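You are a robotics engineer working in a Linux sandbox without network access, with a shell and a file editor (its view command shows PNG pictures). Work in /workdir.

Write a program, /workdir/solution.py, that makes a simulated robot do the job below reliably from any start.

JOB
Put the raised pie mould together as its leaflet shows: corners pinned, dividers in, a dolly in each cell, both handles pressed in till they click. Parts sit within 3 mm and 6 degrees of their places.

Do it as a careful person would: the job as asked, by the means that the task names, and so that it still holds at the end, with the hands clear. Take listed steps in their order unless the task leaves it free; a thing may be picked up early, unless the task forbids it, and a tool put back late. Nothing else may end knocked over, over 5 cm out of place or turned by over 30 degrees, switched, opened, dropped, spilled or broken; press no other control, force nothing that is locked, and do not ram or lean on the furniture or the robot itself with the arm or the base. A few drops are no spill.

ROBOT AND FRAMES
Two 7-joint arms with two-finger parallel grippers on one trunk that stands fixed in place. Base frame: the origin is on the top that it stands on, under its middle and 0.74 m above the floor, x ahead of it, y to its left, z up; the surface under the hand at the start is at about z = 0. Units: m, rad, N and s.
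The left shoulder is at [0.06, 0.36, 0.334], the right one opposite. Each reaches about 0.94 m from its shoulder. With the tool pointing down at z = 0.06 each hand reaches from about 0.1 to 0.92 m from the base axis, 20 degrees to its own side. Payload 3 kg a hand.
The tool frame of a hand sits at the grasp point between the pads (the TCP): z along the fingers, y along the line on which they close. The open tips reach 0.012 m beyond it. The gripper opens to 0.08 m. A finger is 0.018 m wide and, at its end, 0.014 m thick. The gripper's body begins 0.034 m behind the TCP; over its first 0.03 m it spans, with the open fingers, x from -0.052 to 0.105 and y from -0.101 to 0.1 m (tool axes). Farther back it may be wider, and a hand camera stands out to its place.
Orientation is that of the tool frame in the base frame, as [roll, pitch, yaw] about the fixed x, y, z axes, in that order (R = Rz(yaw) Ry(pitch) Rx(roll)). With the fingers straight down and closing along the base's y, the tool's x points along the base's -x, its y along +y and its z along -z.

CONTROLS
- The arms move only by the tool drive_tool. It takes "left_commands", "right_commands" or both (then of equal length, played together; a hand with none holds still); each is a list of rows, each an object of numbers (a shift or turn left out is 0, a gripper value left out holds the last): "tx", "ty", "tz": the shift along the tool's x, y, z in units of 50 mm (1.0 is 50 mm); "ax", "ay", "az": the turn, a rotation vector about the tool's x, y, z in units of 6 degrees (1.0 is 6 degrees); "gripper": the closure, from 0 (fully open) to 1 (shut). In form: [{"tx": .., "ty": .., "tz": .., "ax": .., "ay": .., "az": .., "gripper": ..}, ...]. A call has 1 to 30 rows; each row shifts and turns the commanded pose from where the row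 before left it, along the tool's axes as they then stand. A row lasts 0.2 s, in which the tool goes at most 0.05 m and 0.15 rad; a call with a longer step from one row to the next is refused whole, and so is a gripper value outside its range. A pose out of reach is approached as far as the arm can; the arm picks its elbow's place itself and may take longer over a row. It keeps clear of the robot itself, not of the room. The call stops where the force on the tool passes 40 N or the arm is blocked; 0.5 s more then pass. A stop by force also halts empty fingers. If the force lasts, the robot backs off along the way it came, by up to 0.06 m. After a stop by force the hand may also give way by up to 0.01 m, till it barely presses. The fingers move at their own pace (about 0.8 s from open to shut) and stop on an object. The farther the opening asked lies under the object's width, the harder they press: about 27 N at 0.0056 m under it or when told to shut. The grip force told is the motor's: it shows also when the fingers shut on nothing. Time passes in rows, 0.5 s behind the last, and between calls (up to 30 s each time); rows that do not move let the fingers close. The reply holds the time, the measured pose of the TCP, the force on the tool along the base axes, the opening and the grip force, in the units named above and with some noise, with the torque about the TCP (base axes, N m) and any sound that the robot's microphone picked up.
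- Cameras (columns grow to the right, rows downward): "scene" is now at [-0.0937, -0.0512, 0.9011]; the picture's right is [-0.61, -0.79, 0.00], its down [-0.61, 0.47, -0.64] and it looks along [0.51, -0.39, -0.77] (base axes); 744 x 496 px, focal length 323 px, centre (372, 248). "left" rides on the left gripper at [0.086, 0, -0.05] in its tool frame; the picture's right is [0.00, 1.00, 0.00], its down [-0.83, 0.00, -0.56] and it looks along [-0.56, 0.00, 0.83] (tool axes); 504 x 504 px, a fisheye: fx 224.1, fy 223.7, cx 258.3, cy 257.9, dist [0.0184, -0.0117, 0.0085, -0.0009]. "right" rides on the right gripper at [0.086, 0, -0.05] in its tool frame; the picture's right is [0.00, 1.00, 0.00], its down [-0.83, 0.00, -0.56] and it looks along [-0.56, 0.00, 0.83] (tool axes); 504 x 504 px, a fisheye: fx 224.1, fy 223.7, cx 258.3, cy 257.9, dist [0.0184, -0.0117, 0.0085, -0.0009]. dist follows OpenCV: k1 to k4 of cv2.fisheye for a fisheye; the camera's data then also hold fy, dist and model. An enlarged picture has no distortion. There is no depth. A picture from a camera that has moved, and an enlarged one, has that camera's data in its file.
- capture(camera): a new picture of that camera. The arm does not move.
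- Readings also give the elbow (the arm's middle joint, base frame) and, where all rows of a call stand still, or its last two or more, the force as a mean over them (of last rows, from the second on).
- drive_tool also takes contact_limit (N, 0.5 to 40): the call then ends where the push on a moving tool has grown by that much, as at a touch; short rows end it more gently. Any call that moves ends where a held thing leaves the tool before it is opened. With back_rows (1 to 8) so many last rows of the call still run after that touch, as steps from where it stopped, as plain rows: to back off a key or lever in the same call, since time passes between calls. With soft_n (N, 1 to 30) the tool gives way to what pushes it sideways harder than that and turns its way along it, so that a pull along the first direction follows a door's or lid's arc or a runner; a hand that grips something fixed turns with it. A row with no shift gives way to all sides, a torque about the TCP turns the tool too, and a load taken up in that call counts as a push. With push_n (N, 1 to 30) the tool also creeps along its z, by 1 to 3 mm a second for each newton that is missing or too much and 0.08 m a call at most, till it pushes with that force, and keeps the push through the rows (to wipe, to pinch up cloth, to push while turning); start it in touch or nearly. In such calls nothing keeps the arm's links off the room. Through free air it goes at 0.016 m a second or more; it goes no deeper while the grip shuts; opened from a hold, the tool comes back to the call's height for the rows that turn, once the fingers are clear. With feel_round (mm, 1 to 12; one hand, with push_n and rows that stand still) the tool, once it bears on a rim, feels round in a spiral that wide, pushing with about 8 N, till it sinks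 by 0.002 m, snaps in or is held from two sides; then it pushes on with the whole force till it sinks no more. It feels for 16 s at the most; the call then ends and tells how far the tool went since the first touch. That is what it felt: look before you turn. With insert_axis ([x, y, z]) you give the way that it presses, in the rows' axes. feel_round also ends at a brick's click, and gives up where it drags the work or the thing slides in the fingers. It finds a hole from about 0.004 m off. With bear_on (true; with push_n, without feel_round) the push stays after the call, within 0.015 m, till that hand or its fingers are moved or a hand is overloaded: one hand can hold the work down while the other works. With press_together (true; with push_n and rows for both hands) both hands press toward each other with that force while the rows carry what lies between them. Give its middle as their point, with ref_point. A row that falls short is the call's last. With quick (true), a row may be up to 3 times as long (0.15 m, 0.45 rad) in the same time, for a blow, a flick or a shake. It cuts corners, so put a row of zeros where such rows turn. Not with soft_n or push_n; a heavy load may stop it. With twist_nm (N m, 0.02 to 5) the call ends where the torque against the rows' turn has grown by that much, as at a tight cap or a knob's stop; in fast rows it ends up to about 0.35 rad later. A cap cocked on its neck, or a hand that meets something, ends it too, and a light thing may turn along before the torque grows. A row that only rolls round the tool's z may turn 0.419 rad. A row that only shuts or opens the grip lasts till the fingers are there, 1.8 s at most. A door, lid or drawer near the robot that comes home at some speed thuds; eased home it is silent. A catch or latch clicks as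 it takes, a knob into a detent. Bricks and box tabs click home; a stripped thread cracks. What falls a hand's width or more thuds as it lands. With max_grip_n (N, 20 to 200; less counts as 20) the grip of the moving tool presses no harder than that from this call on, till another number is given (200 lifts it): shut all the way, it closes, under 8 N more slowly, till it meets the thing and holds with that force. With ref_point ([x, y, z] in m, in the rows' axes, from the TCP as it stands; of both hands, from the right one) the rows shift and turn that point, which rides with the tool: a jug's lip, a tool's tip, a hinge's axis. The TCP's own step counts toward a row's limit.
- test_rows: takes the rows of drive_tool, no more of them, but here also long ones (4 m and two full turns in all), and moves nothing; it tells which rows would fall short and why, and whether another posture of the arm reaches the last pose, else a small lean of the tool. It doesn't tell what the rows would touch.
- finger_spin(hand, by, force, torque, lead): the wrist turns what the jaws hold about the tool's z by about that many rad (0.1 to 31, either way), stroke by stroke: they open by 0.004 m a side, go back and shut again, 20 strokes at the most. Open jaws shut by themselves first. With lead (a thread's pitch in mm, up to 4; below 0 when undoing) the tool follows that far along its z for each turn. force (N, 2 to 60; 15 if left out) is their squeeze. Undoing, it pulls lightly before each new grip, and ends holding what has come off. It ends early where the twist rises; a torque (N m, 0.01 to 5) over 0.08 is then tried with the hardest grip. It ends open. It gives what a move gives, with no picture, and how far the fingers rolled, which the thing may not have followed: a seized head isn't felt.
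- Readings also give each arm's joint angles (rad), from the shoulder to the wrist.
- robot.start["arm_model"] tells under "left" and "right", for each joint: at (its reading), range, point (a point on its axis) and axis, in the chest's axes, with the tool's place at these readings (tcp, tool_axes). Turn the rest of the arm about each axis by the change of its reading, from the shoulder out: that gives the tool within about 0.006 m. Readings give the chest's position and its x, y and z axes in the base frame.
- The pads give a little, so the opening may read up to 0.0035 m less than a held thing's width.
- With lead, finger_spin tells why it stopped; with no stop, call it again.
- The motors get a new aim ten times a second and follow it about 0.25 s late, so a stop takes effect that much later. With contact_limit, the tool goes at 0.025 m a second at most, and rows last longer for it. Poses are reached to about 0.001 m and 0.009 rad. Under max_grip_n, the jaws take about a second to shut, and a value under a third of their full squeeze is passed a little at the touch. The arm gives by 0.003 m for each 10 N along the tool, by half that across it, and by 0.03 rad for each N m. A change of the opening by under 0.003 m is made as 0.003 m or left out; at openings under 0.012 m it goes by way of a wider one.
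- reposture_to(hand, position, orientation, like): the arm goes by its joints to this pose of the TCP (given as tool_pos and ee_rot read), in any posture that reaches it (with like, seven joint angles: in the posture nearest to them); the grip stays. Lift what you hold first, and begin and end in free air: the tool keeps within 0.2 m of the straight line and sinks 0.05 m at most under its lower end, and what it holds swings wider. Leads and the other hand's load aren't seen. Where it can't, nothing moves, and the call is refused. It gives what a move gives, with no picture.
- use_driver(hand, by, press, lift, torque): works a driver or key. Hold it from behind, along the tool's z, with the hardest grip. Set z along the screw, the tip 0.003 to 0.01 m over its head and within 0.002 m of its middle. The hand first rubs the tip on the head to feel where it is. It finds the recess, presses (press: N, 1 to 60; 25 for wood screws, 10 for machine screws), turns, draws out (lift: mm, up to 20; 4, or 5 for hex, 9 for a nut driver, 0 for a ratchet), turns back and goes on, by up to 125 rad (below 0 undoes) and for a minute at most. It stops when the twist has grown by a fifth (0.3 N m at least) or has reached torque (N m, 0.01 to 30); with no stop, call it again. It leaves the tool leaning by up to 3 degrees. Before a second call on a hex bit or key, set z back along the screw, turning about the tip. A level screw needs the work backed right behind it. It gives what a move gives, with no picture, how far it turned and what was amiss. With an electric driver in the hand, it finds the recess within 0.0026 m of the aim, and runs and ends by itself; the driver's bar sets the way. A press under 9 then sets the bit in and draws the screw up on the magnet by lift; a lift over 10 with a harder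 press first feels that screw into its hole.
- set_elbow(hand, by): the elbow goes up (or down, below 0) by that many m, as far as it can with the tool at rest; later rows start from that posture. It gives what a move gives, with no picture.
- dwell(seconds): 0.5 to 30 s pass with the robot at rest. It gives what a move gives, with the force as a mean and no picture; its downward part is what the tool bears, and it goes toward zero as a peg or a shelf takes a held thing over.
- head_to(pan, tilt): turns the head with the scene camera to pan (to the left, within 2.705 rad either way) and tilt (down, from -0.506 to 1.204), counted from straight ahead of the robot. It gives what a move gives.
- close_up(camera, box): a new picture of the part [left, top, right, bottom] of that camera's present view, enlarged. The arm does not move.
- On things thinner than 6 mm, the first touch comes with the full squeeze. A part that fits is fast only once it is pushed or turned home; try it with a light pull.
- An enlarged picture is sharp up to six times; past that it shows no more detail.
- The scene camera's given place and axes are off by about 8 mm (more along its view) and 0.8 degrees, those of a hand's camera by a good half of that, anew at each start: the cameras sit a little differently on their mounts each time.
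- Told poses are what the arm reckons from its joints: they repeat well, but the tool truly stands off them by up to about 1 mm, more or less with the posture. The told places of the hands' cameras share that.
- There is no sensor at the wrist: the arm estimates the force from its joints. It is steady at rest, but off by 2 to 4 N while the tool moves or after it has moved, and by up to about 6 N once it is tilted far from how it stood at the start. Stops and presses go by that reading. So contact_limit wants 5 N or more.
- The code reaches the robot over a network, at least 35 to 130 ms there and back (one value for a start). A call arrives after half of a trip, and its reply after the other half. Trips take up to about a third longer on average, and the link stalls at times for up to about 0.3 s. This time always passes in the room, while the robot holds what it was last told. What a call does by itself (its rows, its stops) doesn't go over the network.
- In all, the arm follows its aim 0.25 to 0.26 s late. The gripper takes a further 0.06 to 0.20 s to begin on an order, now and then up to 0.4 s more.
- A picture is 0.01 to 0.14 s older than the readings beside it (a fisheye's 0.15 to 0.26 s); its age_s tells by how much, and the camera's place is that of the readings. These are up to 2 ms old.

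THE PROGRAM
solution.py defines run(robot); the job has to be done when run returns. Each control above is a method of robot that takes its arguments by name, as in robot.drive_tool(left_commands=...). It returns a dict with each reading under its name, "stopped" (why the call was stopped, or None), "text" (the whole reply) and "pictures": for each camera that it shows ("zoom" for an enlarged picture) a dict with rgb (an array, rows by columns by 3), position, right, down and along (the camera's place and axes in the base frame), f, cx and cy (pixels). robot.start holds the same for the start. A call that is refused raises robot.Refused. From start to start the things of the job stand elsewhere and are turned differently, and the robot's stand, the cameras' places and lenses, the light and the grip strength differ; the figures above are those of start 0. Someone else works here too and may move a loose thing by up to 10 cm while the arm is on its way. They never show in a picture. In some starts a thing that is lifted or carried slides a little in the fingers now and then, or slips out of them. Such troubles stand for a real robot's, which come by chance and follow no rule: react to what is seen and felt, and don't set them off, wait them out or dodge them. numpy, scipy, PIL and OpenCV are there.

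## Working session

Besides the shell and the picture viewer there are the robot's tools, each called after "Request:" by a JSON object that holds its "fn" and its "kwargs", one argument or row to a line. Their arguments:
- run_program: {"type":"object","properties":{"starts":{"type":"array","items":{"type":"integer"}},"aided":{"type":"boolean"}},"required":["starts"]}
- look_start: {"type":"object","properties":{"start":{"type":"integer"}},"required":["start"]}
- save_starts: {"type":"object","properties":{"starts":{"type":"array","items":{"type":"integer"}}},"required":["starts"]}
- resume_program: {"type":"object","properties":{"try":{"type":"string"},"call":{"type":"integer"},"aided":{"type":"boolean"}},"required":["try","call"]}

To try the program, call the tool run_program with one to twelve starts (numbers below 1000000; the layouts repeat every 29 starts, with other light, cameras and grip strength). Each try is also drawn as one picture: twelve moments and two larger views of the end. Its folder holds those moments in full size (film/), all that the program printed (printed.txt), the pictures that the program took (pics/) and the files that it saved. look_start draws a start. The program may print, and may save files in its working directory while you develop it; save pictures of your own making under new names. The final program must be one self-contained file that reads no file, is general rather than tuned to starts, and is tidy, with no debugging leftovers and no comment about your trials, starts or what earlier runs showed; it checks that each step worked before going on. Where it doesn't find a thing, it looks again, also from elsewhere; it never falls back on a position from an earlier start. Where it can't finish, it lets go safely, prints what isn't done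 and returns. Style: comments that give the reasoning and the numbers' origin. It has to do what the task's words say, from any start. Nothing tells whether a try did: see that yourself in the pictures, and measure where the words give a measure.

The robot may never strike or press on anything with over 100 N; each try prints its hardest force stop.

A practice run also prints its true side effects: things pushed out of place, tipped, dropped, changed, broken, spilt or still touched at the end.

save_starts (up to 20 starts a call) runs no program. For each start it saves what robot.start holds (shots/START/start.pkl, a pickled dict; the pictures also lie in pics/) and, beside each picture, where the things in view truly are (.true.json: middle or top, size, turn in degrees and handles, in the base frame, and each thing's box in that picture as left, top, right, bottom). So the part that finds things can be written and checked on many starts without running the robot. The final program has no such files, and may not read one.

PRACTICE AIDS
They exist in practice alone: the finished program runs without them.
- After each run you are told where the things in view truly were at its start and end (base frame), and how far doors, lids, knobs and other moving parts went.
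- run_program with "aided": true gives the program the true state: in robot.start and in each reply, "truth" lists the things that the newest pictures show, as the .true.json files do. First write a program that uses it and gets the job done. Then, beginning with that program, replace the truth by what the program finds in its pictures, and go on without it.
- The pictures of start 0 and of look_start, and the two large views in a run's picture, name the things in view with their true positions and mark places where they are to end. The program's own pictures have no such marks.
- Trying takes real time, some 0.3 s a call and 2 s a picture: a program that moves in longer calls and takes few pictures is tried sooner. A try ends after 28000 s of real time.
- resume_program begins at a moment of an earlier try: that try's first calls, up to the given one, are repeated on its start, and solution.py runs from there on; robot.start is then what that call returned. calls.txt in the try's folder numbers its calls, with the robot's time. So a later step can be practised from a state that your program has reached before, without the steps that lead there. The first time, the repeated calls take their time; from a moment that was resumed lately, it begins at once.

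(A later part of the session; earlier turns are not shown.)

```bash
cd /workdir && sed -n 1,520p src/i_job.py
```

```text
# ------------------------------------------------------------------------------- job

TOUCH = 8       # N; the force reading wanders by up to 4 N in a move
EMPTY = 0.0015  # fingers that shut further hold nothing: the thinnest part has 3 mm
NUDGES = 8      # pushes after which a part counts as out of reach


class Job:
    def __init__(self, robot):
        self.arm, self.left = Arm(robot, "right"), Arm(robot, "left")
        self.arm.other, self.left.other = self.left, self.arm
        self.scene = scene = Scene()
        _state['scene'] = self.scene  #dev
        self.failures = 0  # of the present step
        self.troubles = Trouble, robot.Refused
        # What is still to be found on the table, each with the kit that stands in it.
        self.unseen = [(Thing("leaflet", LEAFLET), []) for _ in range(2)]
        self.unseen += [(scene.base, []), (scene.rack, IN_RACK), (Thing("tray", TRAY), []),
                        (scene.block, IN_BLOCK)]
        self.unseen += [(Thing(DOLLY.name, DOLLY.shape, kind=DOLLY), []) for _ in range(3)]

    @property
    def held(self):
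        return self.scene.load(self.arm)

    @property
    def bar(self):
        """Support below which a thing counts as moved; less once a new search has confirmed it."""
        return max(SURE - 0.06 * self.failures, 0.3)

    # ---- getting about

    def room(self, arm):
        load = self.scene.load(arm)
        return Room(self.scene, arm, arm.gap, load, load and (load.shape, load.local))

    def travel(self, q, arm=None):
        arm = arm or self.arm
        arm.over, room = None, self.room(arm)
        for _ in range(3):
            way = Route(room, arm.q, q).find()
            if not way:
                break
            exact = all(map(arm.go, way))
            there = np.allclose(arm.aim, arm.chain(q)[8])
            if exact or there and np.isfinite(strain(room, arm.q[None])[0]):
                arm.over = arm.aim
                return self.feel_grip()
        arm.shunned.append(q)
        raise Trouble("the arm does not get into the posture that was planned")

    def visit(self, poses, attempts=3000):
        """Go to the handiest of some poses of the tool; False if the arm finds no way to it."""
        room = self.room(self.arm)
        q = np.vstack([np.zeros((0, 7))] + [self.arm.postures(T) for T in poses])
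        if len(q):
            cost = strain(room, q) + 0.2 * norm(q - self.arm.q) + abs(q[:, 2])
            cost[room.for_hand(self.arm.chain(q)[:, 8]) < 0.02] = np.inf
            # A picture is not worth the wide swing that flips the shoulder.
            cost[(abs(q[:, 0]) > 2) | (abs(q[:, 2]) > 1.3)] = np.inf
            best = q[cost.argmin()]
            if np.isfinite(cost.min()) and Route(room, self.arm.q, best).find(attempts):
                self.travel(best)
                return True
        return False

    def approach(self, T):
        """Go down to T: quickly above the tallest things, then feeling the way."""
        arm = self.arm
        quick = backed(T, max(0.108 - self.room(arm).hand.lowest(T[None])[0], 0.004))
        free = quick[2, 3] > arm.aim[2, 3] - 0.015 or arm.line(quick)
        if not (free and arm.line(T, contact_limit=TOUCH)):
            raise Trouble("the hand met something on its way down")
        if apart(arm.tool, T) > 0.004:
            arm.shunned.append(arm.q)
            raise Trouble("the arm fell short")

    def lower(self, T, point, close):
        """Go down to T so that a point of the tool ends close to its line; False at a touch.

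        The joints' friction leaves a miss that hardly changes while the way stays the same.
        So the hand steps aside first, and always arrives from above.
        """
        arm, aim = self.arm, T
        for _ in range(4):
            lag = (apply(arm.aim, point) - apply(arm.tool, point))[:2]
            aim = flat(*0.6 * (lag - (aim - T)[:2, 3])) @ aim
            above = backed(aim, max(apart(arm.aim, aim), 0.006))
            if not arm.line(above, aim, contact_limit=TOUCH):
                return False
            miss = apply(T, point) - apply(arm.tool, point)
            note('      miss', (miss * 1000).round(1), 'lag', (lag * 1000).round(1), (turn_of(inv(T) @ arm.tool) * 1000).round(), arm.force)
            if norm(miss) > 0.005:
                arm.shunned.append(arm.q)
                raise Trouble("the arm fell short")
            if norm(miss[:2]) < close:
                break
        return True

    def rise(self):
        """Go back up to the height from which the hand came."""
        arm = self.arm
        if arm.over is not None and arm.over[2, 3] > arm.aim[2, 3] + 0.002:
            steep = (backed(arm.aim, 1) - arm.aim)[2, 3]
            if not arm.line(backed(arm.aim, (arm.over - arm.aim)[2, 3] / steep)):
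                self.feel_grip()
                raise Trouble("the hand was stopped on its way up")

    # ---- looking

    def overview(self, again):
        """Whole pictures from above the table; the second time from other sides."""
        views = []
        for y in (-0.42, -0.18, 0.08) if not again else (0.0, -0.3, -0.46, -0.7):
            views += self.picture_from_above(y, again)
        return views

    def picture_from_above(self, y, again=False):
        # 0.34 m up the hand is above the leaflets, and the camera sees the table's whole depth.
        poses = [flat(0.42, y, 0.34) @ hand_down(PI, 0.3)]
        if again:
            poses = [flat(x, y, 0.28) @ hand_down(yaw, 0.4)
                     for x in (0.3, 0.38) for yaw in (-PI / 2, 0, PI / 2)]
        ready = self.visit(poses) and (self.arm.calibrated or self.arm.calibrate())
        return [self.arm.look()] if ready else []

    def survey(self):
        """Find whatever is not known yet, or no longer where it was."""
        scene, views = self.scene, []
        for again in (False, True):
            views += self.overview(again)
            if not views:
                continue
            if scene.side is UNSEEN:
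                scene.side = TopView(views).table_side() or UNSEEN
            if scene.side is not UNSEEN and scene.side < -0.73 and not again:
                views += self.picture_from_above(-0.6)
            scene.first_views = scene.first_views or views[:]
            missing = self.find_all(TopView(views, self.held))
            if not missing and scene.side is not UNSEEN:
                return
        raise Trouble(f"the {missing or 'edge of the table'} is not to be seen")

    def find_all(self, top):
        """Bring the scene up to date from a top view; returns the name of what is missing."""
        scene = self.scene
        for thing in scene.present():
            if thing.astray and not thing.holder:
                scene.lose(thing)
            elif not thing.holder:
                fit = scene.measure_on_table(thing, top.nearest(thing.pose))
                if fit.support > SURE:
                    thing.put(on_table(fit.pose), None)
                elif thing.shape not in (LEAFLET, TRAY) and not scene.find(thing, top, True):
                    if not thing.kind:
                        return thing.name
                    scene.lose(thing)
        while self.unseen:
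            thing, kit = self.unseen[0]
            group = [thing] + [Thing(kind.name, kind.shape, T, thing, kind) for kind, T in kit]
            scene.things += group
            if not scene.find(thing, top, False):
                del scene.things[-len(group):]
                if thing.shape not in (LEAFLET, TRAY) or not scene.things:  # not the other kit's
                    return thing.name
            elif thing.shape is LEAFLET:  # its easel stands at the back wall
                scene.back = min(scene.back, thing.corners()[:, 0].max())
            elif thing.shape in (RACK, TRAY):
                scene.left = thing.corners()[:, 1].max() + 0.02
            del self.unseen[0]
        lost = itertools.chain((part for part in scene.things if part.lost), self.knocked_over(top))
        return next((part.name for part in lost if not self.seek(part, top)), None)

    def knocked_over(self, top):
        """Once something has fallen: yield the parts that no longer stand where they stood."""
        scene = self.scene
        # Once it is pinned, the mould is firm.
        holders = [scene.rack, scene.block] + [scene.base] * bool(scene.loose(PIN))
        for part in scene.present() if any(thing.fell for thing in scene.things) else ():
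            fit = functools.partial(scene.measure, part, spread=part.kind and part.kind.play)
            if part.holder in holders and fit(top.nearest(part.pose)).support < LIKELY:
                views = self.look_round(part, part.pose)
                if views and fit(views).support < 0.3:
                    note('KNOCKED', part.name)
                    scene.lose(part)
                    yield part

    def look_round(self, part, T):
        """Close pictures of a part at T from three sides, some 25 degrees off the vertical."""
        views, middle, mount = [], apply(T, part.shape.middle()), self.arm.mount
        size = norm(np.ptp(part.shape.corners(), axis=0)) / 2 + 0.025
        self.arm.open_to(0.08)
        for side in np.arange(3) * 2 * PI / 3 + PI:
            for off in 0.1, 0.04:
                eye = flat(*middle[:2], 0.22 + middle[2], side) @ flat(off) @ flat(yaw=-side)
                poses = [eye @ hand_down(yaw, lean) @ pose(-mount[:3, 3])
                         for yaw in np.arange(12) * PI / 6 for lean in (0.1, 0.4, 0.7)]
                facing = [P for P in poses if unit(apply(inv(P @ mount), middle))[2] > 0.92]
                if self.visit(facing, attempts=300):  # one of three is not worth a winding way
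                    views.append(self.arm.look(middle + size * SIDES))
                    break
        return views

    def seek(self, part, top):
        """Find a lost part, however it lies: look closely wherever it seems to be."""
        scene = self.scene
        for guess in itertools.islice(suspects(scene, part, top), 5):
            views = self.look_round(part, guess)
            part.not_at.append(apply(guess, part.shape.middle()))
            if views:
                fit = Hunt(scene, part, views).close_in(guess)
                note('SEEK', part.name, apply(fit.pose, part.shape.middle()), fit.pose[2, :3], fit.support, fit.evidence)
                if fit.support > (LIKELY if len(views) > 1 else SURE):
                    part.put(fit.pose, None)
                    scene.settle(part, scene.right_way_round(part, views))
                    part.not_at.clear()
                    return True
        return False

    def prepare(self):
        """Park the left arm, find the kit and measure where the hand's camera sits."""
        left = self.left
        if abs(left.q - REST).max() > 0.3:  # draw it in before it swings
            self.travel(np.r_[left.q[0], -0.3, 0, 2.1, 0, 1.3, left.q[6]], left)
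            self.travel(REST, left)
        self.survey()

    def locate(self, thing):
        """Measure anew, from above, where a thing is; returns the picture."""
        view = self.arm.look(thing.corners())
        if thing.astray:
            fit = self.scene.measure_freely(thing, [view], [thing.pose], 1)
        else:
            thing.put(on_table(thing.pose), None)
            fit = self.scene.measure_on_table(thing, [view])
            if fit.support < self.bar:  # what stands in it has some play
                fit = self.scene.measure_on_table(thing, [view], alone=True)
        if fit.support < self.bar - 0.1 * thing.astray:
            raise Trouble(f"the {thing.name} is not where it was")
        thing.put(self.scene.rested(thing, fit.pose), thing.holder)
        return view

    def slipped(self):
        """The parts that a hand should hold, but on which its fingers have shut too far."""
        return [part for arm in (self.arm, self.left) for part in self.scene.riders(arm)
                if arm.gap < 0.5 * part.width]

    def feel_grip(self):
        for part in self.slipped():
            raise Trouble(f"the {part.name} has slipped out of the fingers")

    def see_hold(self, part):
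        """Measure from scratch how a part sits in a hand: slid, swung or, if round, spun."""
        hand = part.holder
        view = hand.look(part.corners())
        guesses = [raised(part.pose, -z * MM) for z in (0, 7, 14)]
        guesses += [hand.tool @ pose(turn=swing * Y) @ part.local
                    for swing in (-0.3, -0.15, 0.15, 0.3)]
        spins = [flat(yaw=k * PI / 6) for k in ((0, -1, 1) if part.kind is DOLLY else [0])]
        same = self.scene.measure(part, [view], STEADY)
        fit = self.scene.measure_freely(part, [view], [T @ spin for T in guesses for spin in spins])
        note('HOLD', part.name, (inv(hand.tool) @ fit.pose - part.local)[:3] @ np.r_[part.shape.middle(), 1] * 1000, turn_of(inv(hand.tool) @ fit.pose @ inv(part.local)), '%.2f %d same %.2f %d' % (fit.support, fit.evidence, same.support, same.evidence))
        if fit.support > LIKELY and fit.evidence > 1.15 * same.evidence:  # clearly better
            part.put(fit.pose, hand)
            part.taken = part.local
        return view

    def see_grip(self, view):
        """Measure how the held part sits in the fingers: as before, slid or twisted.

        Seen edge-on or half hidden, a part fits the picture in many poses.  So the old pose
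        is given up only where its edges are missing and another pose fits clearly better.
        """
        arm, part = self.arm, self.held
        self.feel_grip()
        part.put(arm.tool @ part.taken, arm)
        pads = flat(*arm.tool[:3, 3], np.arctan2(-arm.tool[0, 1], arm.tool[1, 1]))
        fit = functools.partial(self.scene.measure, part, [view], pivot=pads)
        roll = 14 if part.kind is PIN else 5  # flat pads align all but a pin's short head
        best = fit((1.5, 0.6, 1.2, roll, 10, 6), starts=[np.eye(4)] * 4)
        grasped = part.shape.bounds()[1][2] - fingertip(inv(part.local))[2]  # most it can slide
        slides = [flat(z=z * MM) for z in (13, 7, -6, -10, -13, -16, -20, -26) if -z * MM < grasped]
        others = (fit((1.5, 0.6, 2.2, roll, 12, 6), starts=slides),
                  fit(TWISTED, starts=[np.eye(4)] * 3))
        other = max(others, key=lambda f: f.support)
        if other.support > max(1.13 - best.doubt, SURE):
            best, part.taken = other, inv(arm.tool) @ other.pose
            note('   SLID', others.index(other))
        # From above the camera judges heights to 4 mm only; the slot it stood in tells better.
        part.put(raised(best.pose, (arm.tool @ part.taken - best.pose)[2, 3]), arm)

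    # ---- moving a part

    def grasp(self, plan):
        """Shut the fingers on a part; returns where it stood, or None if the plan is stale."""
        arm, scene, part = self.arm, self.scene, plan.part
        slotted = bool(part.holder) and not part.astray
        arm.open_to(plan.width + TAKE_PLAY)
        self.travel(plan.over_part)
        planned = part.pose
        above = self.locate(part.holder if slotted else part)
        if apart(planned, part.pose) > 0.01 or norm(turn_of(inv(planned) @ part.pose)) > 0.12:
            note('STALE')
            return None

        def grip():  # the pads set upright a part that leans in its slot
            return (part.pose if part.astray else upright(part.pose, plan.grip[2, 3])) @ plan.grip

        self.approach(backed(grip(), 0.028))
        view = arm.look(part.corners())
        fit = (scene.measure(part, [view], part.kind.play) if slotted else
               scene.measure_freely(part, [above, view], [part.pose], 1) if part.astray else
               scene.measure_on_table(part, [above, view]))
        if fit.support < self.bar - 0.15:  # this close, the hand's shadow takes some edges
            part.lost = self.failures > 0  # one poor look is not enough for that
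            raise Trouble(f"the {part.name} is not under the fingers")
        slot = part.local
        stood = scene.rested(part, fit.pose)
        part.put(stood, part.holder)
        T, part.local = grip(), slot if slotted else part.local
        low = plan.pinch and scene.near_ground(fingertip(T))
        if not self.lower(backed(T, 0.004 * low), np.zeros(3), 0.0012):
            raise Trouble(f"the fingers met something at the {part.name}")
        if low:  # a flat part is 3 or 4 mm high: the tips have to touch what it lies on
            arm.line(backed(arm.aim, -0.011), step=0.002, contact_limit=6)
            arm.line(arm.tool)
            note('   pinch', (arm.tool - T)[:3, 3] * 1000, arm.force)
        part.lost = True  # till the fingers have felt it
        self.shut(arm, plan)
        part.lost = False
        return stood

    def shut(self, arm, plan):
        """The pads give by up to 3.5 mm; a part that is pinched askew turns and gets narrower."""
        arm.open_to(0)
        note('   gap', arm.gap, arm.force)
        least = max(plan.width - (0.025 if plan.pinch else 0.0035), EMPTY)
        if not least < arm.gap < plan.width + 0.003:
            raise Trouble(f"the fingers shut to {arm.gap / MM:.1f} mm on the {plan.part.name}")

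    def take(self, plan):
        arm, part = self.arm, plan.part
        stood = self.grasp(plan)
        if stood is None:
            return
        fallen, part.astray = part.astray, plan.pinch
        if plan.pinch:
            part.width = float(arm.gap)
            part.taken = squared(part.kind, inv(arm.tool) @ stood, part.width)
        else:  # the pads draw the part into their middle plane; within that it stays as it stood
            miss = inv(arm.tool) @ stood @ plan.grip
            part.taken = pose(miss[:3, 3] * [1, 0, 1], turn_of(miss) * [0, 1, 0]) @ inv(plan.grip)
            part.width = plan.width
        part.put(arm.tool @ part.taken, arm)
        # The deepest holes, those of the pins in their block, have 26 mm.
        out = way_out(self.room(arm), arm.aim) if fallen else [backed(arm.aim, 0.028)]
        note('   out', [(P - arm.aim)[:3, 3] for P in out[:2]]) if fallen else 0
        if not arm.line(*out, contact_limit=25):
            self.feel_grip()
            raise Trouble(f"the {part.name} did not come out freely")
        self.rise()
        self.feel_grip()

    def nudge(self, part):
        """Push a fallen part, or what hems it in, with the shut fingers, and see where it ends."""
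        arm = self.arm
        part.nudges += 1
        if part.nudges > NUDGES:
            raise Trouble(f"the {part.name} lies where the hand has no grip on it")
        thing, over, start, end = plan_nudge(self.scene, arm, part)
        note('NUDGE', thing.name, fingertip(start), (end - start)[:2, 3], start[:3, 2])
        arm.open_to(0)
        self.travel(over)
        self.locate(thing)
        self.approach(raised(start, 0.004))
        low = thing is part and self.scene.near_ground(fingertip(start))
        arm.line(raised(start, -0.008 * low), step=0.002, contact_limit=6)
        self.scene.lose(part)
        thing.nudges += thing is not part
        way = (end - start)[:3, 3]
        arm.line(pose(way) @ arm.tool, contact_limit=TOUCH + (2 if thing is part else 8))
        arm.line(pose(-0.004 * unit(way)) @ arm.aim)
        self.rise()
        self.survey()

    def lay_down(self, part):
        """Lay a part on the bare table, with whichever hand and grip holds it."""
        arm = part.holder
        over, T = plan_lay_down(self.scene, arm, part)
        note('LAY DOWN', part.name, T[:3, 3])
        self.travel(over, arm)
        arm.line(backed(T, -0.005), contact_limit=TOUCH)
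        self.scene.lose(part)
        arm.open_to(part.width + PUT_PLAY)
        if not arm.line(arm.over, step=0.01):
            raise Trouble("the hand was stopped on its way up")
        self.travel(REST, self.left)

    def leave(self, arm, width):
        """Open a hand that shares a part with the other one, and take it out of the way."""
        arm.open_to(width + TAKE_PLAY)
        if not (arm.line(drawn(arm.aim, 0.03), step=0.006) and arm.line(drawn(arm.aim, 0.07))):
            raise Trouble("the hands caught on each other")
        self.travel(REST, arm)

    def pass_over(self, part):
        """Pass a part from the hand that holds it to the other one."""
        scene, giver, taker = self.scene, part.holder, part.holder.other
        self.see_hold(part)
        q, plan = plan_pass(scene, giver, part)
        if not plan:
            if not self.failures:  # one look may have misjudged the grip
                raise Trouble(f"the hands have no way to pass the {part.name}")
            self.lay_down(part)
            return self.survey()
        note('PASS', taker.name, plan.cost, plan.width, plan.grip[:3, 3], plan.grip[:3, 2], plan.pinch)
        self.travel(REST, taker)
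        sighted = taker.calibrated or taker.calibrate()
        taker.open_to(plan.width + TAKE_PLAY)
        self.travel(q, giver)
        self.travel(plan.over_part, taker)
        taker.over = giver.over = None
        planned = part.pose @ plan.grip
        views = [self.see_hold(part)]
        T = part.pose @ plan.grip
        if apart(T, planned) > 0.005 or norm(turn_of(inv(planned) @ T)) > 0.1:
            note('STALE')
            return
        try:
            for by in 0.045, 0:  # the taker aims by its own camera, which shares its arm's error
                if sighted:
                    views.append(taker.look(part.corners()))
                    fit = scene.measure(part, views[1:], NEARLY, pivot=T, starts=[np.eye(4)] * 4)
                    note('   taker sees', (inv(T) @ fit.pose @ plan.grip)[:3, 3] * 1000, fit.support)
                    T = fit.pose @ plan.grip if fit.support > 0.3 else T
                if not taker.line(drawn(T, by + 0.035), drawn(T, by), contact_limit=TOUCH):
                    raise Trouble(f"the {taker.name} hand met the {part.name} too early")
            grip = inv(scene.right_way_round(part, views)) @ part.pose @ plan.grip
            self.shut(taker, plan)
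        except Trouble:
            self.leave(taker, plan.width)
            raise
        width, part.width, part.astray, part.taken = part.width, plan.width, plan.pinch, inv(grip)
        part.put(taker.tool @ part.taken, taker)
        self.leave(giver, width)

    def insert(self, plan):
        """Lower the held part into its place; True if it went all the way."""
        arm, scene, part, holder = self.arm, self.scene, plan.part, plan.holder

        def goal(above):
            return pose_of(holder) @ plan.place @ flat(z=above) @ inv(part.local)

        def height():
            self.feel_grip()
            return (part.pose - pose_of(holder) @ plan.place)[2, 3]

        def look_down(by):
            view = arm.look(np.vstack([part.corners(), part.corners() - [0, 0, by]]))
            self.see_grip(view)
            return view

        gates = part.kind.gates
        if holder is not scene.base:  # a slot in the wood, or the bare table
            gates = [holder.shape.bounds()[1][2] - plan.place[2, 3] if holder else 0.008]
        look_down(0.015)
        above = self.locate(holder) if holder else None
        self.approach(goal(gates[0] + 0.009))
        view = look_down(height())
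        if holder:  # by its own edges: what stands in it has half a millimetre of play
            holder.put(scene.measure(holder, [above, view], STEADY, alone=True).pose, None)
        short = early(part.kind, inv(part.local))

        def sink(force):
            # The hand aims too deep, so that it is the seat that stops it, and slowly at the end.
            levels = [short] if short else np.array([4, 2, 0, -2, -4, -8]) * MM
            steps = [raised(arm.aim, level - height()) for level in levels if level < height()]
            return not steps or arm.line(*steps, contact_limit=force)

        def stuck():
            """On a rim.  A part that only binds deep down is pressed home from the top."""
            note('   binds', height() * 1000, arm.force) if height() > short + 0.004 else 0
            return height() > min(gates[-1] / 2, 0.025)

        def jammed():
            """A divider that misses a groove rides down on the rib, and ends 7 to 12 mm short."""
            dividing = holder is scene.base and part.kind is DIVIDER
            return dividing and height() > 0.004 and self.failures < 2  # in the end it is pressed

        if all(self.lower(goal(gate + 0.003), part.local[:3, 3], 0.0007) for gate in gates):
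            sink(TOUCH)
        if holder and stuck():  # a chamfer that meets the rim has to nudge the loose base first
            sink(TOUCH + 4)
        for _ in range(2):      # a pin has two knuckles to find
            if holder and stuck() and arm.feel_in(12):
                sink(TOUCH)
            else:
                break
        clear = raised(arm.aim, 0.015)
        for aside in 3, -3, 1.5, -1.5:  # mm; against a rib the soft arm makes a third of that
            if jammed() and not stuck():
                arm.line(clear, pose(aside * MM * part.pose[:3, 1]) @ clear, step=0.005)
                sink(TOUCH)
                note('   ASIDE', aside, height() * 1000, arm.force)
        note('   seat', (inv(pose_of(holder) @ plan.place) @ part.pose)[:3, 3] * 1000, arm.force)
        seated = not (stuck() or jammed()) and height() > short - 0.005
        arm.line(arm.tool)
        return seated

    def press(self, done):
        """Push down by 2 mm (7 N) at a time till done() holds; a catch takes up to 25 N."""
        arm = self.arm
        for _ in range(14):
            if done() or arm.force[2] > 30 or not arm.line(raised(arm.aim, -0.002)):
                break
            note('   press', arm.tool[2, 3], arm.force, arm.clicked)
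        arm.line(arm.tool)

    def let_go(self, top, width):
        """Open the fingers and draw their tips a centimetre above the given height."""
```

```bash
cd /workdir && sed -n 270,400p runs/067_start246/calls.txt | cut -c1-260; ls runs/067_start246/
```

```text
270 486.9 s drive_tool
271 488.6 s drive_tool
272 491.6 s drive_tool
273 493.3 s drive_tool
274 493.4 s close_up
275 506.8 s reposture_to
276 507.6 s drive_tool
277 507.7 s capture
278 508.9 s drive_tool
279 509.1 s capture
280 509.2 s close_up
281 510.7 s drive_tool
282 512.7 s reposture_to
283 514.6 s reposture_to
284 516.7 s reposture_to
285 519.0 s reposture_to
286 519.1 s close_up
287 520.9 s close_up
288 524.1 s drive_tool
289 524.2 s close_up
290 527.0 s drive_tool
291 527.8 s drive_tool
292 529.6 s drive_tool
293 531.0 s drive_tool
294 533.1 s reposture_to
295 535.2 s reposture_to
296 536.0 s drive_tool
297 536.8 s reposture_to
298 539.1 s reposture_to
299 541.4 s reposture_to
300 541.5 s capture
301 543.3 s reposture_to
302 543.4 s capture
303 545.2 s reposture_to
304 545.3 s capture
305 548.5 s close_up
306 561.4 s reposture_to
307 562.2 s drive_tool
308 564.7 s reposture_to
309 567.2 s reposture_to
310 569.6 s reposture_to
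311 569.7 s close_up
312 571.6 s close_up
313 576.1 s drive_tool
314 576.3 s close_up
315 579.1 s drive_tool
316 579.9 s drive_tool
317 581.7 s drive_tool
318 583.1 s drive_tool
319 585.6 s reposture_to
320 588.0 s reposture_to
321 588.8 s drive_tool
322 589.6 s reposture_to
323 591.7 s reposture_to
324 591.8 s capture
325 594.2 s reposture_to
326 594.3 s capture
327 596.1 s reposture_to
328 596.2 s capture
329 599.5 s close_up
330 610.8 s reposture_to
331 611.6 s drive_tool
332 614.9 s reposture_to
333 616.8 s reposture_to
334 618.6 s reposture_to
335 618.8 s close_up
336 620.6 s close_up
337 625.1 s drive_tool
338 625.2 s close_up
339 628.3 s drive_tool
340 629.1 s drive_tool
341 630.9 s drive_tool
342 631.8 s drive_tool
343 632.6 s drive_tool
344 638.0 s reposture_to
345 638.8 s drive_tool
346 640.9 s reposture_to
347 643.0 s reposture_to
348 643.8 s drive_tool
349 644.6 s reposture_to
350 647.1 s reposture_to
351 647.3 s capture
352 648.9 s reposture_to
353 649.0 s capture
354 650.8 s reposture_to
355 650.9 s capture
356 655.6 s drive_tool
357 657.2 s reposture_to
358 657.3 s close_up
359 659.1 s reposture_to
360 659.2 s close_up
361 661.2 s reposture_to
362 661.3 s close_up
363 672.0 s drive_tool
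364 673.8 s reposture_to
365 673.9 s close_up
366 675.6 s reposture_to
367 675.8 s close_up
368 678.6 s reposture_to
369 678.7 s close_up
370 699.8 s drive_tool
371 701.8 s reposture_to
372 701.9 s close_up
373 703.8 s reposture_to
374 703.9 s close_up
375 706.0 s reposture_to
376 706.1 s close_up
377 715.7 s drive_tool
378 718.0 s reposture_to
379 718.1 s close_up
380 719.7 s reposture_to
381 719.8 s close_up
382 722.0 s reposture_to
383 722.2 s close_up
384 733.3 s drive_tool
385 736.6 s reposture_to
386 736.7 s close_up
387 739.0 s reposture_to
388 739.1 s close_up
389 742.7 s reposture_to
390 742.8 s close_up
391 760.9 s reposture_to
392 761.0 s capture
393 763.8 s reposture_to
394 763.9 s capture
395 765.5 s reposture_to
396 765.6 s capture
397 776.9 s drive_tool
398 780.5 s reposture_to
399 780.6 s close_up
400 783.2 s reposture_to
calls.txt
film
film.png
pics
printed.txt
solution.py
```

```bash
cd /workdir && ls runs/067_start246/pics | grep -v json | awk -F_ '$1>=240 && $1<=400' | tr '\n' ' '; cat tools/mont.py; sed -n 225,270p runs/067_start246/calls.txt | tr '\n' ';'
```

```text
240_zoom.png 246_zoom.png 247_zoom.png 251_zoom.png 262_zoom.png 266_zoom.png 275_right.png 277_right.png 279_right.png 283_zoom.png 285_zoom.png 287_zoom.png 291_zoom.png 294_zoom.png 297_zoom.png 302_zoom.png 305_zoom.png 312_zoom.png 316_left.png 318_left.png 319_zoom.png 325_zoom.png 326_zoom.png 328_zoom.png 340_right.png 342_right.png 344_right.png 345_zoom.png 352_zoom.png 353_zoom.png 355_zoom.png 365_right.png 367_right.png 370_right.png 371_zoom.png 377_zoom.png 378_zoom.png 380_zoom.png 394_right.png 396_right.png 398_right.png import sys
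from PIL import Image, ImageDraw
# usage: mont.py cols scale files...
cols=int(sys.argv[1]); sc=float(sys.argv[2]); fs=sys.argv[3:]
ims=[Image.open(f).convert('RGB') for f in fs]
ims=[i.resize((int(i.width*sc),int(i.height*sc)),Image.LANCZOS) for i in ims]
w=max(i.width for i in ims);h=max(i.height for i in ims)
W=Image.new('RGB',(w*cols,h*((len(ims)+cols-1)//cols)))
for k,i in enumerate(ims):
    ImageDraw.Draw(i).text((3,3),fs[k].split('/')[-1],fill=(255,255,0))
    W.paste(i,(w*(k%cols),h*(k//cols)))
W.save('/workdir/view/a.png')
225 395.1 s drive_tool;226 396.3 s drive_tool;227 398.5 s reposture_to;228 398.6 s close_up;229 400.6 s drive_tool;230 402.0 s drive_tool;231 402.1 s close_up;232 404.3 s drive_tool;233 405.3 s drive_tool;234 407.0 s drive_tool;235 408.4 s drive_tool;236 409.2 s drive_tool;237 410.2 s drive_tool;238 411.0 s reposture_to;239 413.9 s reposture_to;240 414.1 s capture;241 415.8 s reposture_to;242 415.9 s capture;243 417.9 s reposture_to;244 418.0 s capture;245 422.6 s drive_tool;246 424.1 s reposture_to;247 424.2 s close_up;248 426.0 s reposture_to;249 426.1 s close_up;250 428.0 s reposture_to;251 428.1 s close_up;252 446.1 s drive_tool;253 448.4 s reposture_to;254 448.5 s close_up;255 450.0 s reposture_to;256 451.1 s reposture_to;257 451.2 s close_up;258 453.0 s reposture_to;259 454.5 s reposture_to;260 454.6 s close_up;261 470.6 s drive_tool;262 473.9 s reposture_to;263 477.0 s reposture_to;264 477.2 s close_up;265 478.5 s drive_tool;266 482.2 s drive_tool;267 482.4 s close_up;268 484.4 s drive_tool;269 486.1 s drive_tool;270 486.9 s drive_tool;
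```

```bash
cd /workdir && sed -n 520,821p src/i_job.py
```

```text
        """Open the fingers and draw their tips a centimetre above the given height."""
        arm = self.arm
        arm.open_to(width + PUT_PLAY)
        if not arm.line(backed(arm.aim, top + 0.012 - fingertip(arm.aim)[2]), step=0.008):
            raise Trouble("the fingers caught on something")

    def put(self, plan):
        arm, scene, part = self.arm, self.scene, plan.part
        in_base = plan.holder is scene.base
        arm.clicked = part.clicked = False
        for _ in range(2):
            self.travel(plan.over_place)
            seated, stop = self.insert(plan), arm.tool[2, 3]
            if in_base and part.kind is HANDLE:  # if it has slid, only the click shows it is in
                self.press(lambda: arm.clicked or stop - arm.tool[2, 3] > part.kind.gates[0])
            if seated or arm.clicked:
                break
            if not arm.line(raised(arm.aim, 0.015), step=0.003, contact_limit=20):
                self.feel_grip()
                break  # it sticks: the rest is done from the top
            self.rise()
        else:
            raise Trouble(f"the {part.name} does not go into its place")
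        short, top = early(part.kind, inv(part.local)), part.corners()[:, 2].max()
        pushed = (part.pose - pose_of(plan.holder) @ plan.place)[:2, 3]
        part.put(pose_of(plan.holder) @ plan.place, plan.holder)
        self.let_go(top, plan.width)
        if in_base:
            if norm(pushed) > 0.002:
                self.locate(scene.base)
            part.home = (self.caught(part) and not short
                         and self.sits(part, [arm.look(part.corners())]))
            if not part.home:
                self.press_on_top(part)
        self.rise()

    def caught(self, part):
        """False for a handle whose catch has not been heard; it may click as the fingers open."""
        part.clicked, self.arm.clicked = part.clicked or self.arm.clicked, False
        return part.clicked or part.kind is not HANDLE

    def sits(self, part, views):
        """Whether the camera sees a part down in its place; the dollies are centred later."""
        fit = self.scene.measure(part, views, part.kind.play)
        return fit.support > LIKELY and (part.kind is DOLLY or share_of_leeway(moved(fit.x)) < 1)

    def press_on_top(self, part):
        """Press a part home with the shut fingertips, and feel that it stands at its height."""
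        arm = self.arm
        arm.open_to(0)
        if arm.gap > EMPTY:
            raise Trouble("there is something between the fingers")
        top = apply(part.pose, part.shape.bounds()[1] * [0, 0, 1])
        T = pose(top - fingertip(arm.aim)) @ arm.aim
        heights = (arm.aim - T)[2, 3], *np.arange(3, -6, -2) * MM  # short rows for a gentle touch
        arm.line(*[raised(T, height) for height in heights], contact_limit=TOUCH)
        stiff = part.kind is not HANDLE and (arm.tool - T)[2, 3] > 0.0015
        if stiff:
            self.press(lambda: (arm.tool - T)[2, 3] < 0.0005)
        elif not self.caught(part):  # one that stands on the rim, or has toppled, would shoot away
            self.press(lambda: arm.clicked or abs((arm.tool - T)[2, 3]) > 0.004)
        note('   patted', (arm.tool - T)[2, 3], arm.force)
        down = abs((arm.tool - T)[2, 3]) < 0.003
        if down and stiff and part.kind is DIVIDER:  # under load it may jump out of its grooves
            self.rise()
            down = self.sits(part, self.look_round(part, part.pose) or [arm.look()])
        if not down:
            self.scene.lose(part)
            raise Trouble(f"the {part.name} does not sit in its place")
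        if not self.caught(part):
            raise Trouble("the handle did not click")
        part.home = True

    def press_again(self, part):
        """Go back to a part that stands in its place but is not known to be home."""
        self.arm.open_to(0)
        self.travel(plan_press(self.scene, self.arm, part))
        self.locate(self.scene.base)
        self.press_on_top(part)
        self.rise()

    def see_dollies(self):
        """Measure the dollies from three sides, each time against the mould in that picture."""
        scene, base, fits = self.scene, self.scene.base, []
        dollies = [part for part in scene.things if part.kind is DOLLY]
        standing = np.multiply(DOLLY.play, (1, 1, 0, 0, 0, 1))
        for view in self.look_round(dollies[0], base.pose @ DOLLY.places[0]):
            mould = scene.measure_on_table(base, [view])
            if mould.support > self.bar - 0.08:  # dollies off their places take that much
                base.put(mould.pose, None)
                fits.append([scene.measure(part, [view], standing, starts=[np.eye(4)] * 4)
                             for part in dollies])
        base.put(on_table(base.pose), None)
        if not fits:
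            raise Trouble("the dollies are not to be seen in their cells")
        for part, own in zip(dollies, zip(*fits)):
            shifts = [fit.x for fit in own if fit.support > LIKELY] or [np.zeros(6)]
            part.local = part.local @ moved(np.median(shifts, 0))
            note('DOLLY', (part.local[:2, 3] * 1000).round(1), np.degrees(yaw_of(DOLLY.miss(part.local))).round(1), (part.pose[:2, 3] * 1000).round(1), *[(f.x[[0, 1, 5]] * 1000).round(1) for f in own], np.array([f.support for f in own]).round(2))

    def shift(self, part):
        """Lift a dolly a little and set it down in the middle of its cell."""
        arm, base = self.arm, self.scene.base
        place = part.local @ inv(DOLLY.miss(part.local))
        plan = plan_transfer(self.scene, arm, part, base, [place])
        note('SHIFT', plan and (plan.cost, plan.grip[:3, 2]))
        if plan and self.grasp(plan) is not None:
            miss = (inv(arm.tool) @ part.pose @ plan.grip)[:3, 3] * [1, 0, 1]  # the pads centre it
            self.lower(base.pose @ place @ plan.grip @ pose(-miss), np.zeros(3), 0.0007)
            arm.line(arm.tool)
            self.let_go(part.corners()[:, 2].max(), plan.width)
            self.rise()

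    def adrift(self, share):
        """The dollies in the mould that use up more than this share of the task's leeway."""
        return [part for part in self.scene.riders(self.scene.base)
                if part.kind is DOLLY and share_of_leeway(DOLLY.miss(part.local)) > share]

    def centre_dollies(self):
        """Slots and holes guide the other parts, but a dolly stays wherever it was set down."""
        self.see_dollies()
        for share in 0.5, 0.6, 0.7:  # the rest is left for the camera's error
            adrift = self.adrift(share)
            for part in adrift:
                self.shift(part)
            if adrift:
                self.see_dollies()

    def tow(self, plan):
        """Drag the base by a part that stands in it."""
        arm, base = self.arm, self.scene.base
        if self.grasp(plan) is None:
            raise Trouble("the base has been moved")
        start, end = on_table(base.pose), inv(base.pose) @ plan.place
        held = inv(start) @ arm.aim
        path = tow_path(start, np.r_[end[:2, 3], 0, yaw_of(end)])
        free = arm.line(*[T @ held for T in path], contact_limit=20)
        note('   towed', arm.force, arm.gap, arm.tool[:3, 3] - arm.aim[:3, 3])
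        arm.line(arm.tool)
        base.put(on_table(arm.tool @ inv(held)), None)
        self.let_go(plan.part.corners()[:, 2].max(), plan.width)
        self.rise()
        self.locate(base)
        if not free:
            raise Trouble("the base did not slide freely")

    # ---- the whole

    def get_clear(self):
        """Take the hand up after a step that went wrong."""
        arm = self.arm
        arm.line(arm.aim)
        if not self.held:
            arm.open_to(arm.gap + PUT_PLAY)
        for part in self.scene.things:
            if part.lost or part in self.slipped() and part.holder.gap < EMPTY:
                self.scene.lose(part)
        for part in self.slipped():  # it has twisted round, and must not fall from up high
            part.width, part.astray = float(part.holder.gap), True
            self.rise()
            self.lay_down(part)
        self.rise()
        if self.scene.things:
            self.travel(REST, self.left)

    def persist(self, step):
        """Do a step; after trouble look again and repeat it."""
        trouble = None
        for self.failures in range(9):
            try:
                if trouble:
                    print(f"Looking again, because {trouble}.")
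                    note('TROUBLE', trouble)
                    self.get_clear()
                    self.survey()
                return step()
            except self.troubles as error:
                trouble = error
        raise trouble

    def make_room(self):
        """Drag the base to where the rest is easier to reach; False if it is best left alone."""
        parts = {part.kind: part for part in self.scene.riders(self.scene.base) if part.home}
        for part in parts.get(LONG, parts.get(SHORT)), parts.get(HANDLE):
            plan = part and plan_tow(self.scene, self.arm, part)
            if plan:
                self.tow(plan)
                return True
        return False

    def work_on(self, kind):
        """Do the next thing that the parts of a kind need."""
        arm, scene = self.arm, self.scene
        for part in scene.riders(scene.base):
            if not part.home:
                self.press_again(part)
        in_vain = self.failures in (3, 6)  # time to change how a fallen part lies
        for part in scene.riders(self.left) + scene.riders(arm):
            if part.astray and in_vain:
                self.lay_down(part)
                return self.survey()
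            if part.astray:
                return self.pass_over(part)
            self.see_hold(part)
        parts = sorted(scene.loose(kind), key=lambda part: -part.pose[1, 3])  # by the wall last
        parts = scene.riders(arm) or parts
        fallen = [part for part in parts if part.astray]
        if fallen:
            plan = None if in_vain else self.plan_rescue(fallen[0])
        else:
            plan = plan_move(scene, arm, parts)
        if plan:
            note('PICK', plan.cost, plan.width, plan.grip[:3, 3], plan.grip[:3, 2]) if plan.pinch else note('MOVE', kind.name, plan.holder and plan.holder.name, plan.place[:2, 3], 'cost %.1f lean %.2f' % (plan.cost, np.arcsin(plan.grip[2, 0])), plan.over_part.round(1), plan.over_place.round(1), 't', _state['time'])
            if not self.held:
                self.take(plan)
            if self.held and not plan.pinch:
                self.put(plan)
                if plan.part.fell:  # picking it up may have disturbed its neighbours
                    self.survey()
        elif fallen:
            self.nudge(fallen[0])
        elif self.held:  # with a free hand the base can be dragged, or another grip be taken
            plan = plan_aside(scene, arm, self.held)
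            self.put(plan) if plan else self.pass_over(self.held)
        elif parts and not self.make_room():
            if parts[0].holder or parts[0].nudges > NUDGES or self.failures < 2:
                raise Trouble(f"the hand has no way to move a {kind.name}")
            parts[0].astray = True  # hemmed in on the table: get it out as if it had fallen

    def plan_rescue(self, part):
        """What to take when a part has fallen; None if that part had better be pushed first."""
        arm, scene = self.arm, self.scene
        standing = tilt_of(part.pose) < 0.5
        plan = standing and plan_move(scene, arm, [part]) or plan_pick(scene, arm, part)
        # Above a cost of 7 a pinch is both shallow and askew: it is tried once pushes did no good.
        if plan and (not plan.pinch or plan.cost < 7 + 2 * part.nudges):
            return plan
        # Its fellows may be in the way; they go first, unless it lies in theirs.
        base, plan = Boxes.of([(BASE, scene.base.pose)]), None
        if base.to_points(apply(part.pose, part.shape.points) * (X + Y)).min() > 0.02:
            fellows = [other for other in scene.loose(part.kind) if not other.astray]
            plan = plan_move(scene, arm, fellows)
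        for dolly in scene.loose(DOLLY):  # one that hems it in is set aside
            if not (plan or dolly.astray) and apart(dolly.pose, part.pose) < 0.18:
                later, twin = scene.imagine()
                later.lose(twin[dolly])
                if outlook(later, arm, twin[part]) < 4:
                    plan = plan_aside(scene, arm, dolly, part.pose)
        return plan

    def undone(self):
        """The parts that are not home yet, in the leaflet's order."""
        return [part for kind in ORDER for part in self.scene.things
                if part.kind is kind and not part.home]

    def assemble(self):
        self.persist(self.prepare)
        towing = [SHORT, LONG, HANDLE]  # the first of each pair gives the hand a grip on the base
        kind = None
        for _ in range(70):  # fifteen parts, a few of them moved twice, and ample to spare
            before, kind = kind, next((part.kind for part in self.undone()), None)
            if kind is not before and before in (DOLLY, HANDLE):  # the handles may jolt them
                self.persist(self.centre_dollies)
            elif kind:
                one_waits = [part.astray for part in self.scene.loose(kind)] == [False]
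                if kind in towing and one_waits and not self.held:
                    towing.remove(kind)
                    self.persist(self.make_room)
                self.persist(functools.partial(self.work_on, kind))
            else:
                break
        for part in self.adrift(1):
            part.home = False
        if self.undone():
            raise Trouble("the work does not get on")

    def withdraw(self):
        """Set down what the hand still holds, and take the hand well above the work."""
        with contextlib.suppress(*self.troubles):
            self.get_clear()
            part = self.held
            plan = part and not part.astray and plan_aside(self.scene, self.arm, part)
            if plan:
                self.put(plan)
        with contextlib.suppress(*self.troubles):
            for part in self.scene.riders(self.arm) + self.scene.riders(self.left):
                self.lay_down(part)
        with contextlib.suppress(*self.troubles):
            self.picture_from_above(-0.3)


def run(robot):
    job = Job(robot)
    try:
        job.assemble()
        print("The mould is together: every part is in its place and both handles have clicked.")
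    except job.troubles as trouble:
        left = collections.Counter(part.name for part in job.undone())
        names = ", ".join(f"{count} x {name}" for name, count in left.items())
        print(f"Not finished, because {trouble}. Not in place: {names or 'all parts'}.")
        note('GAVE UP', trouble)
    job.withdraw()
```

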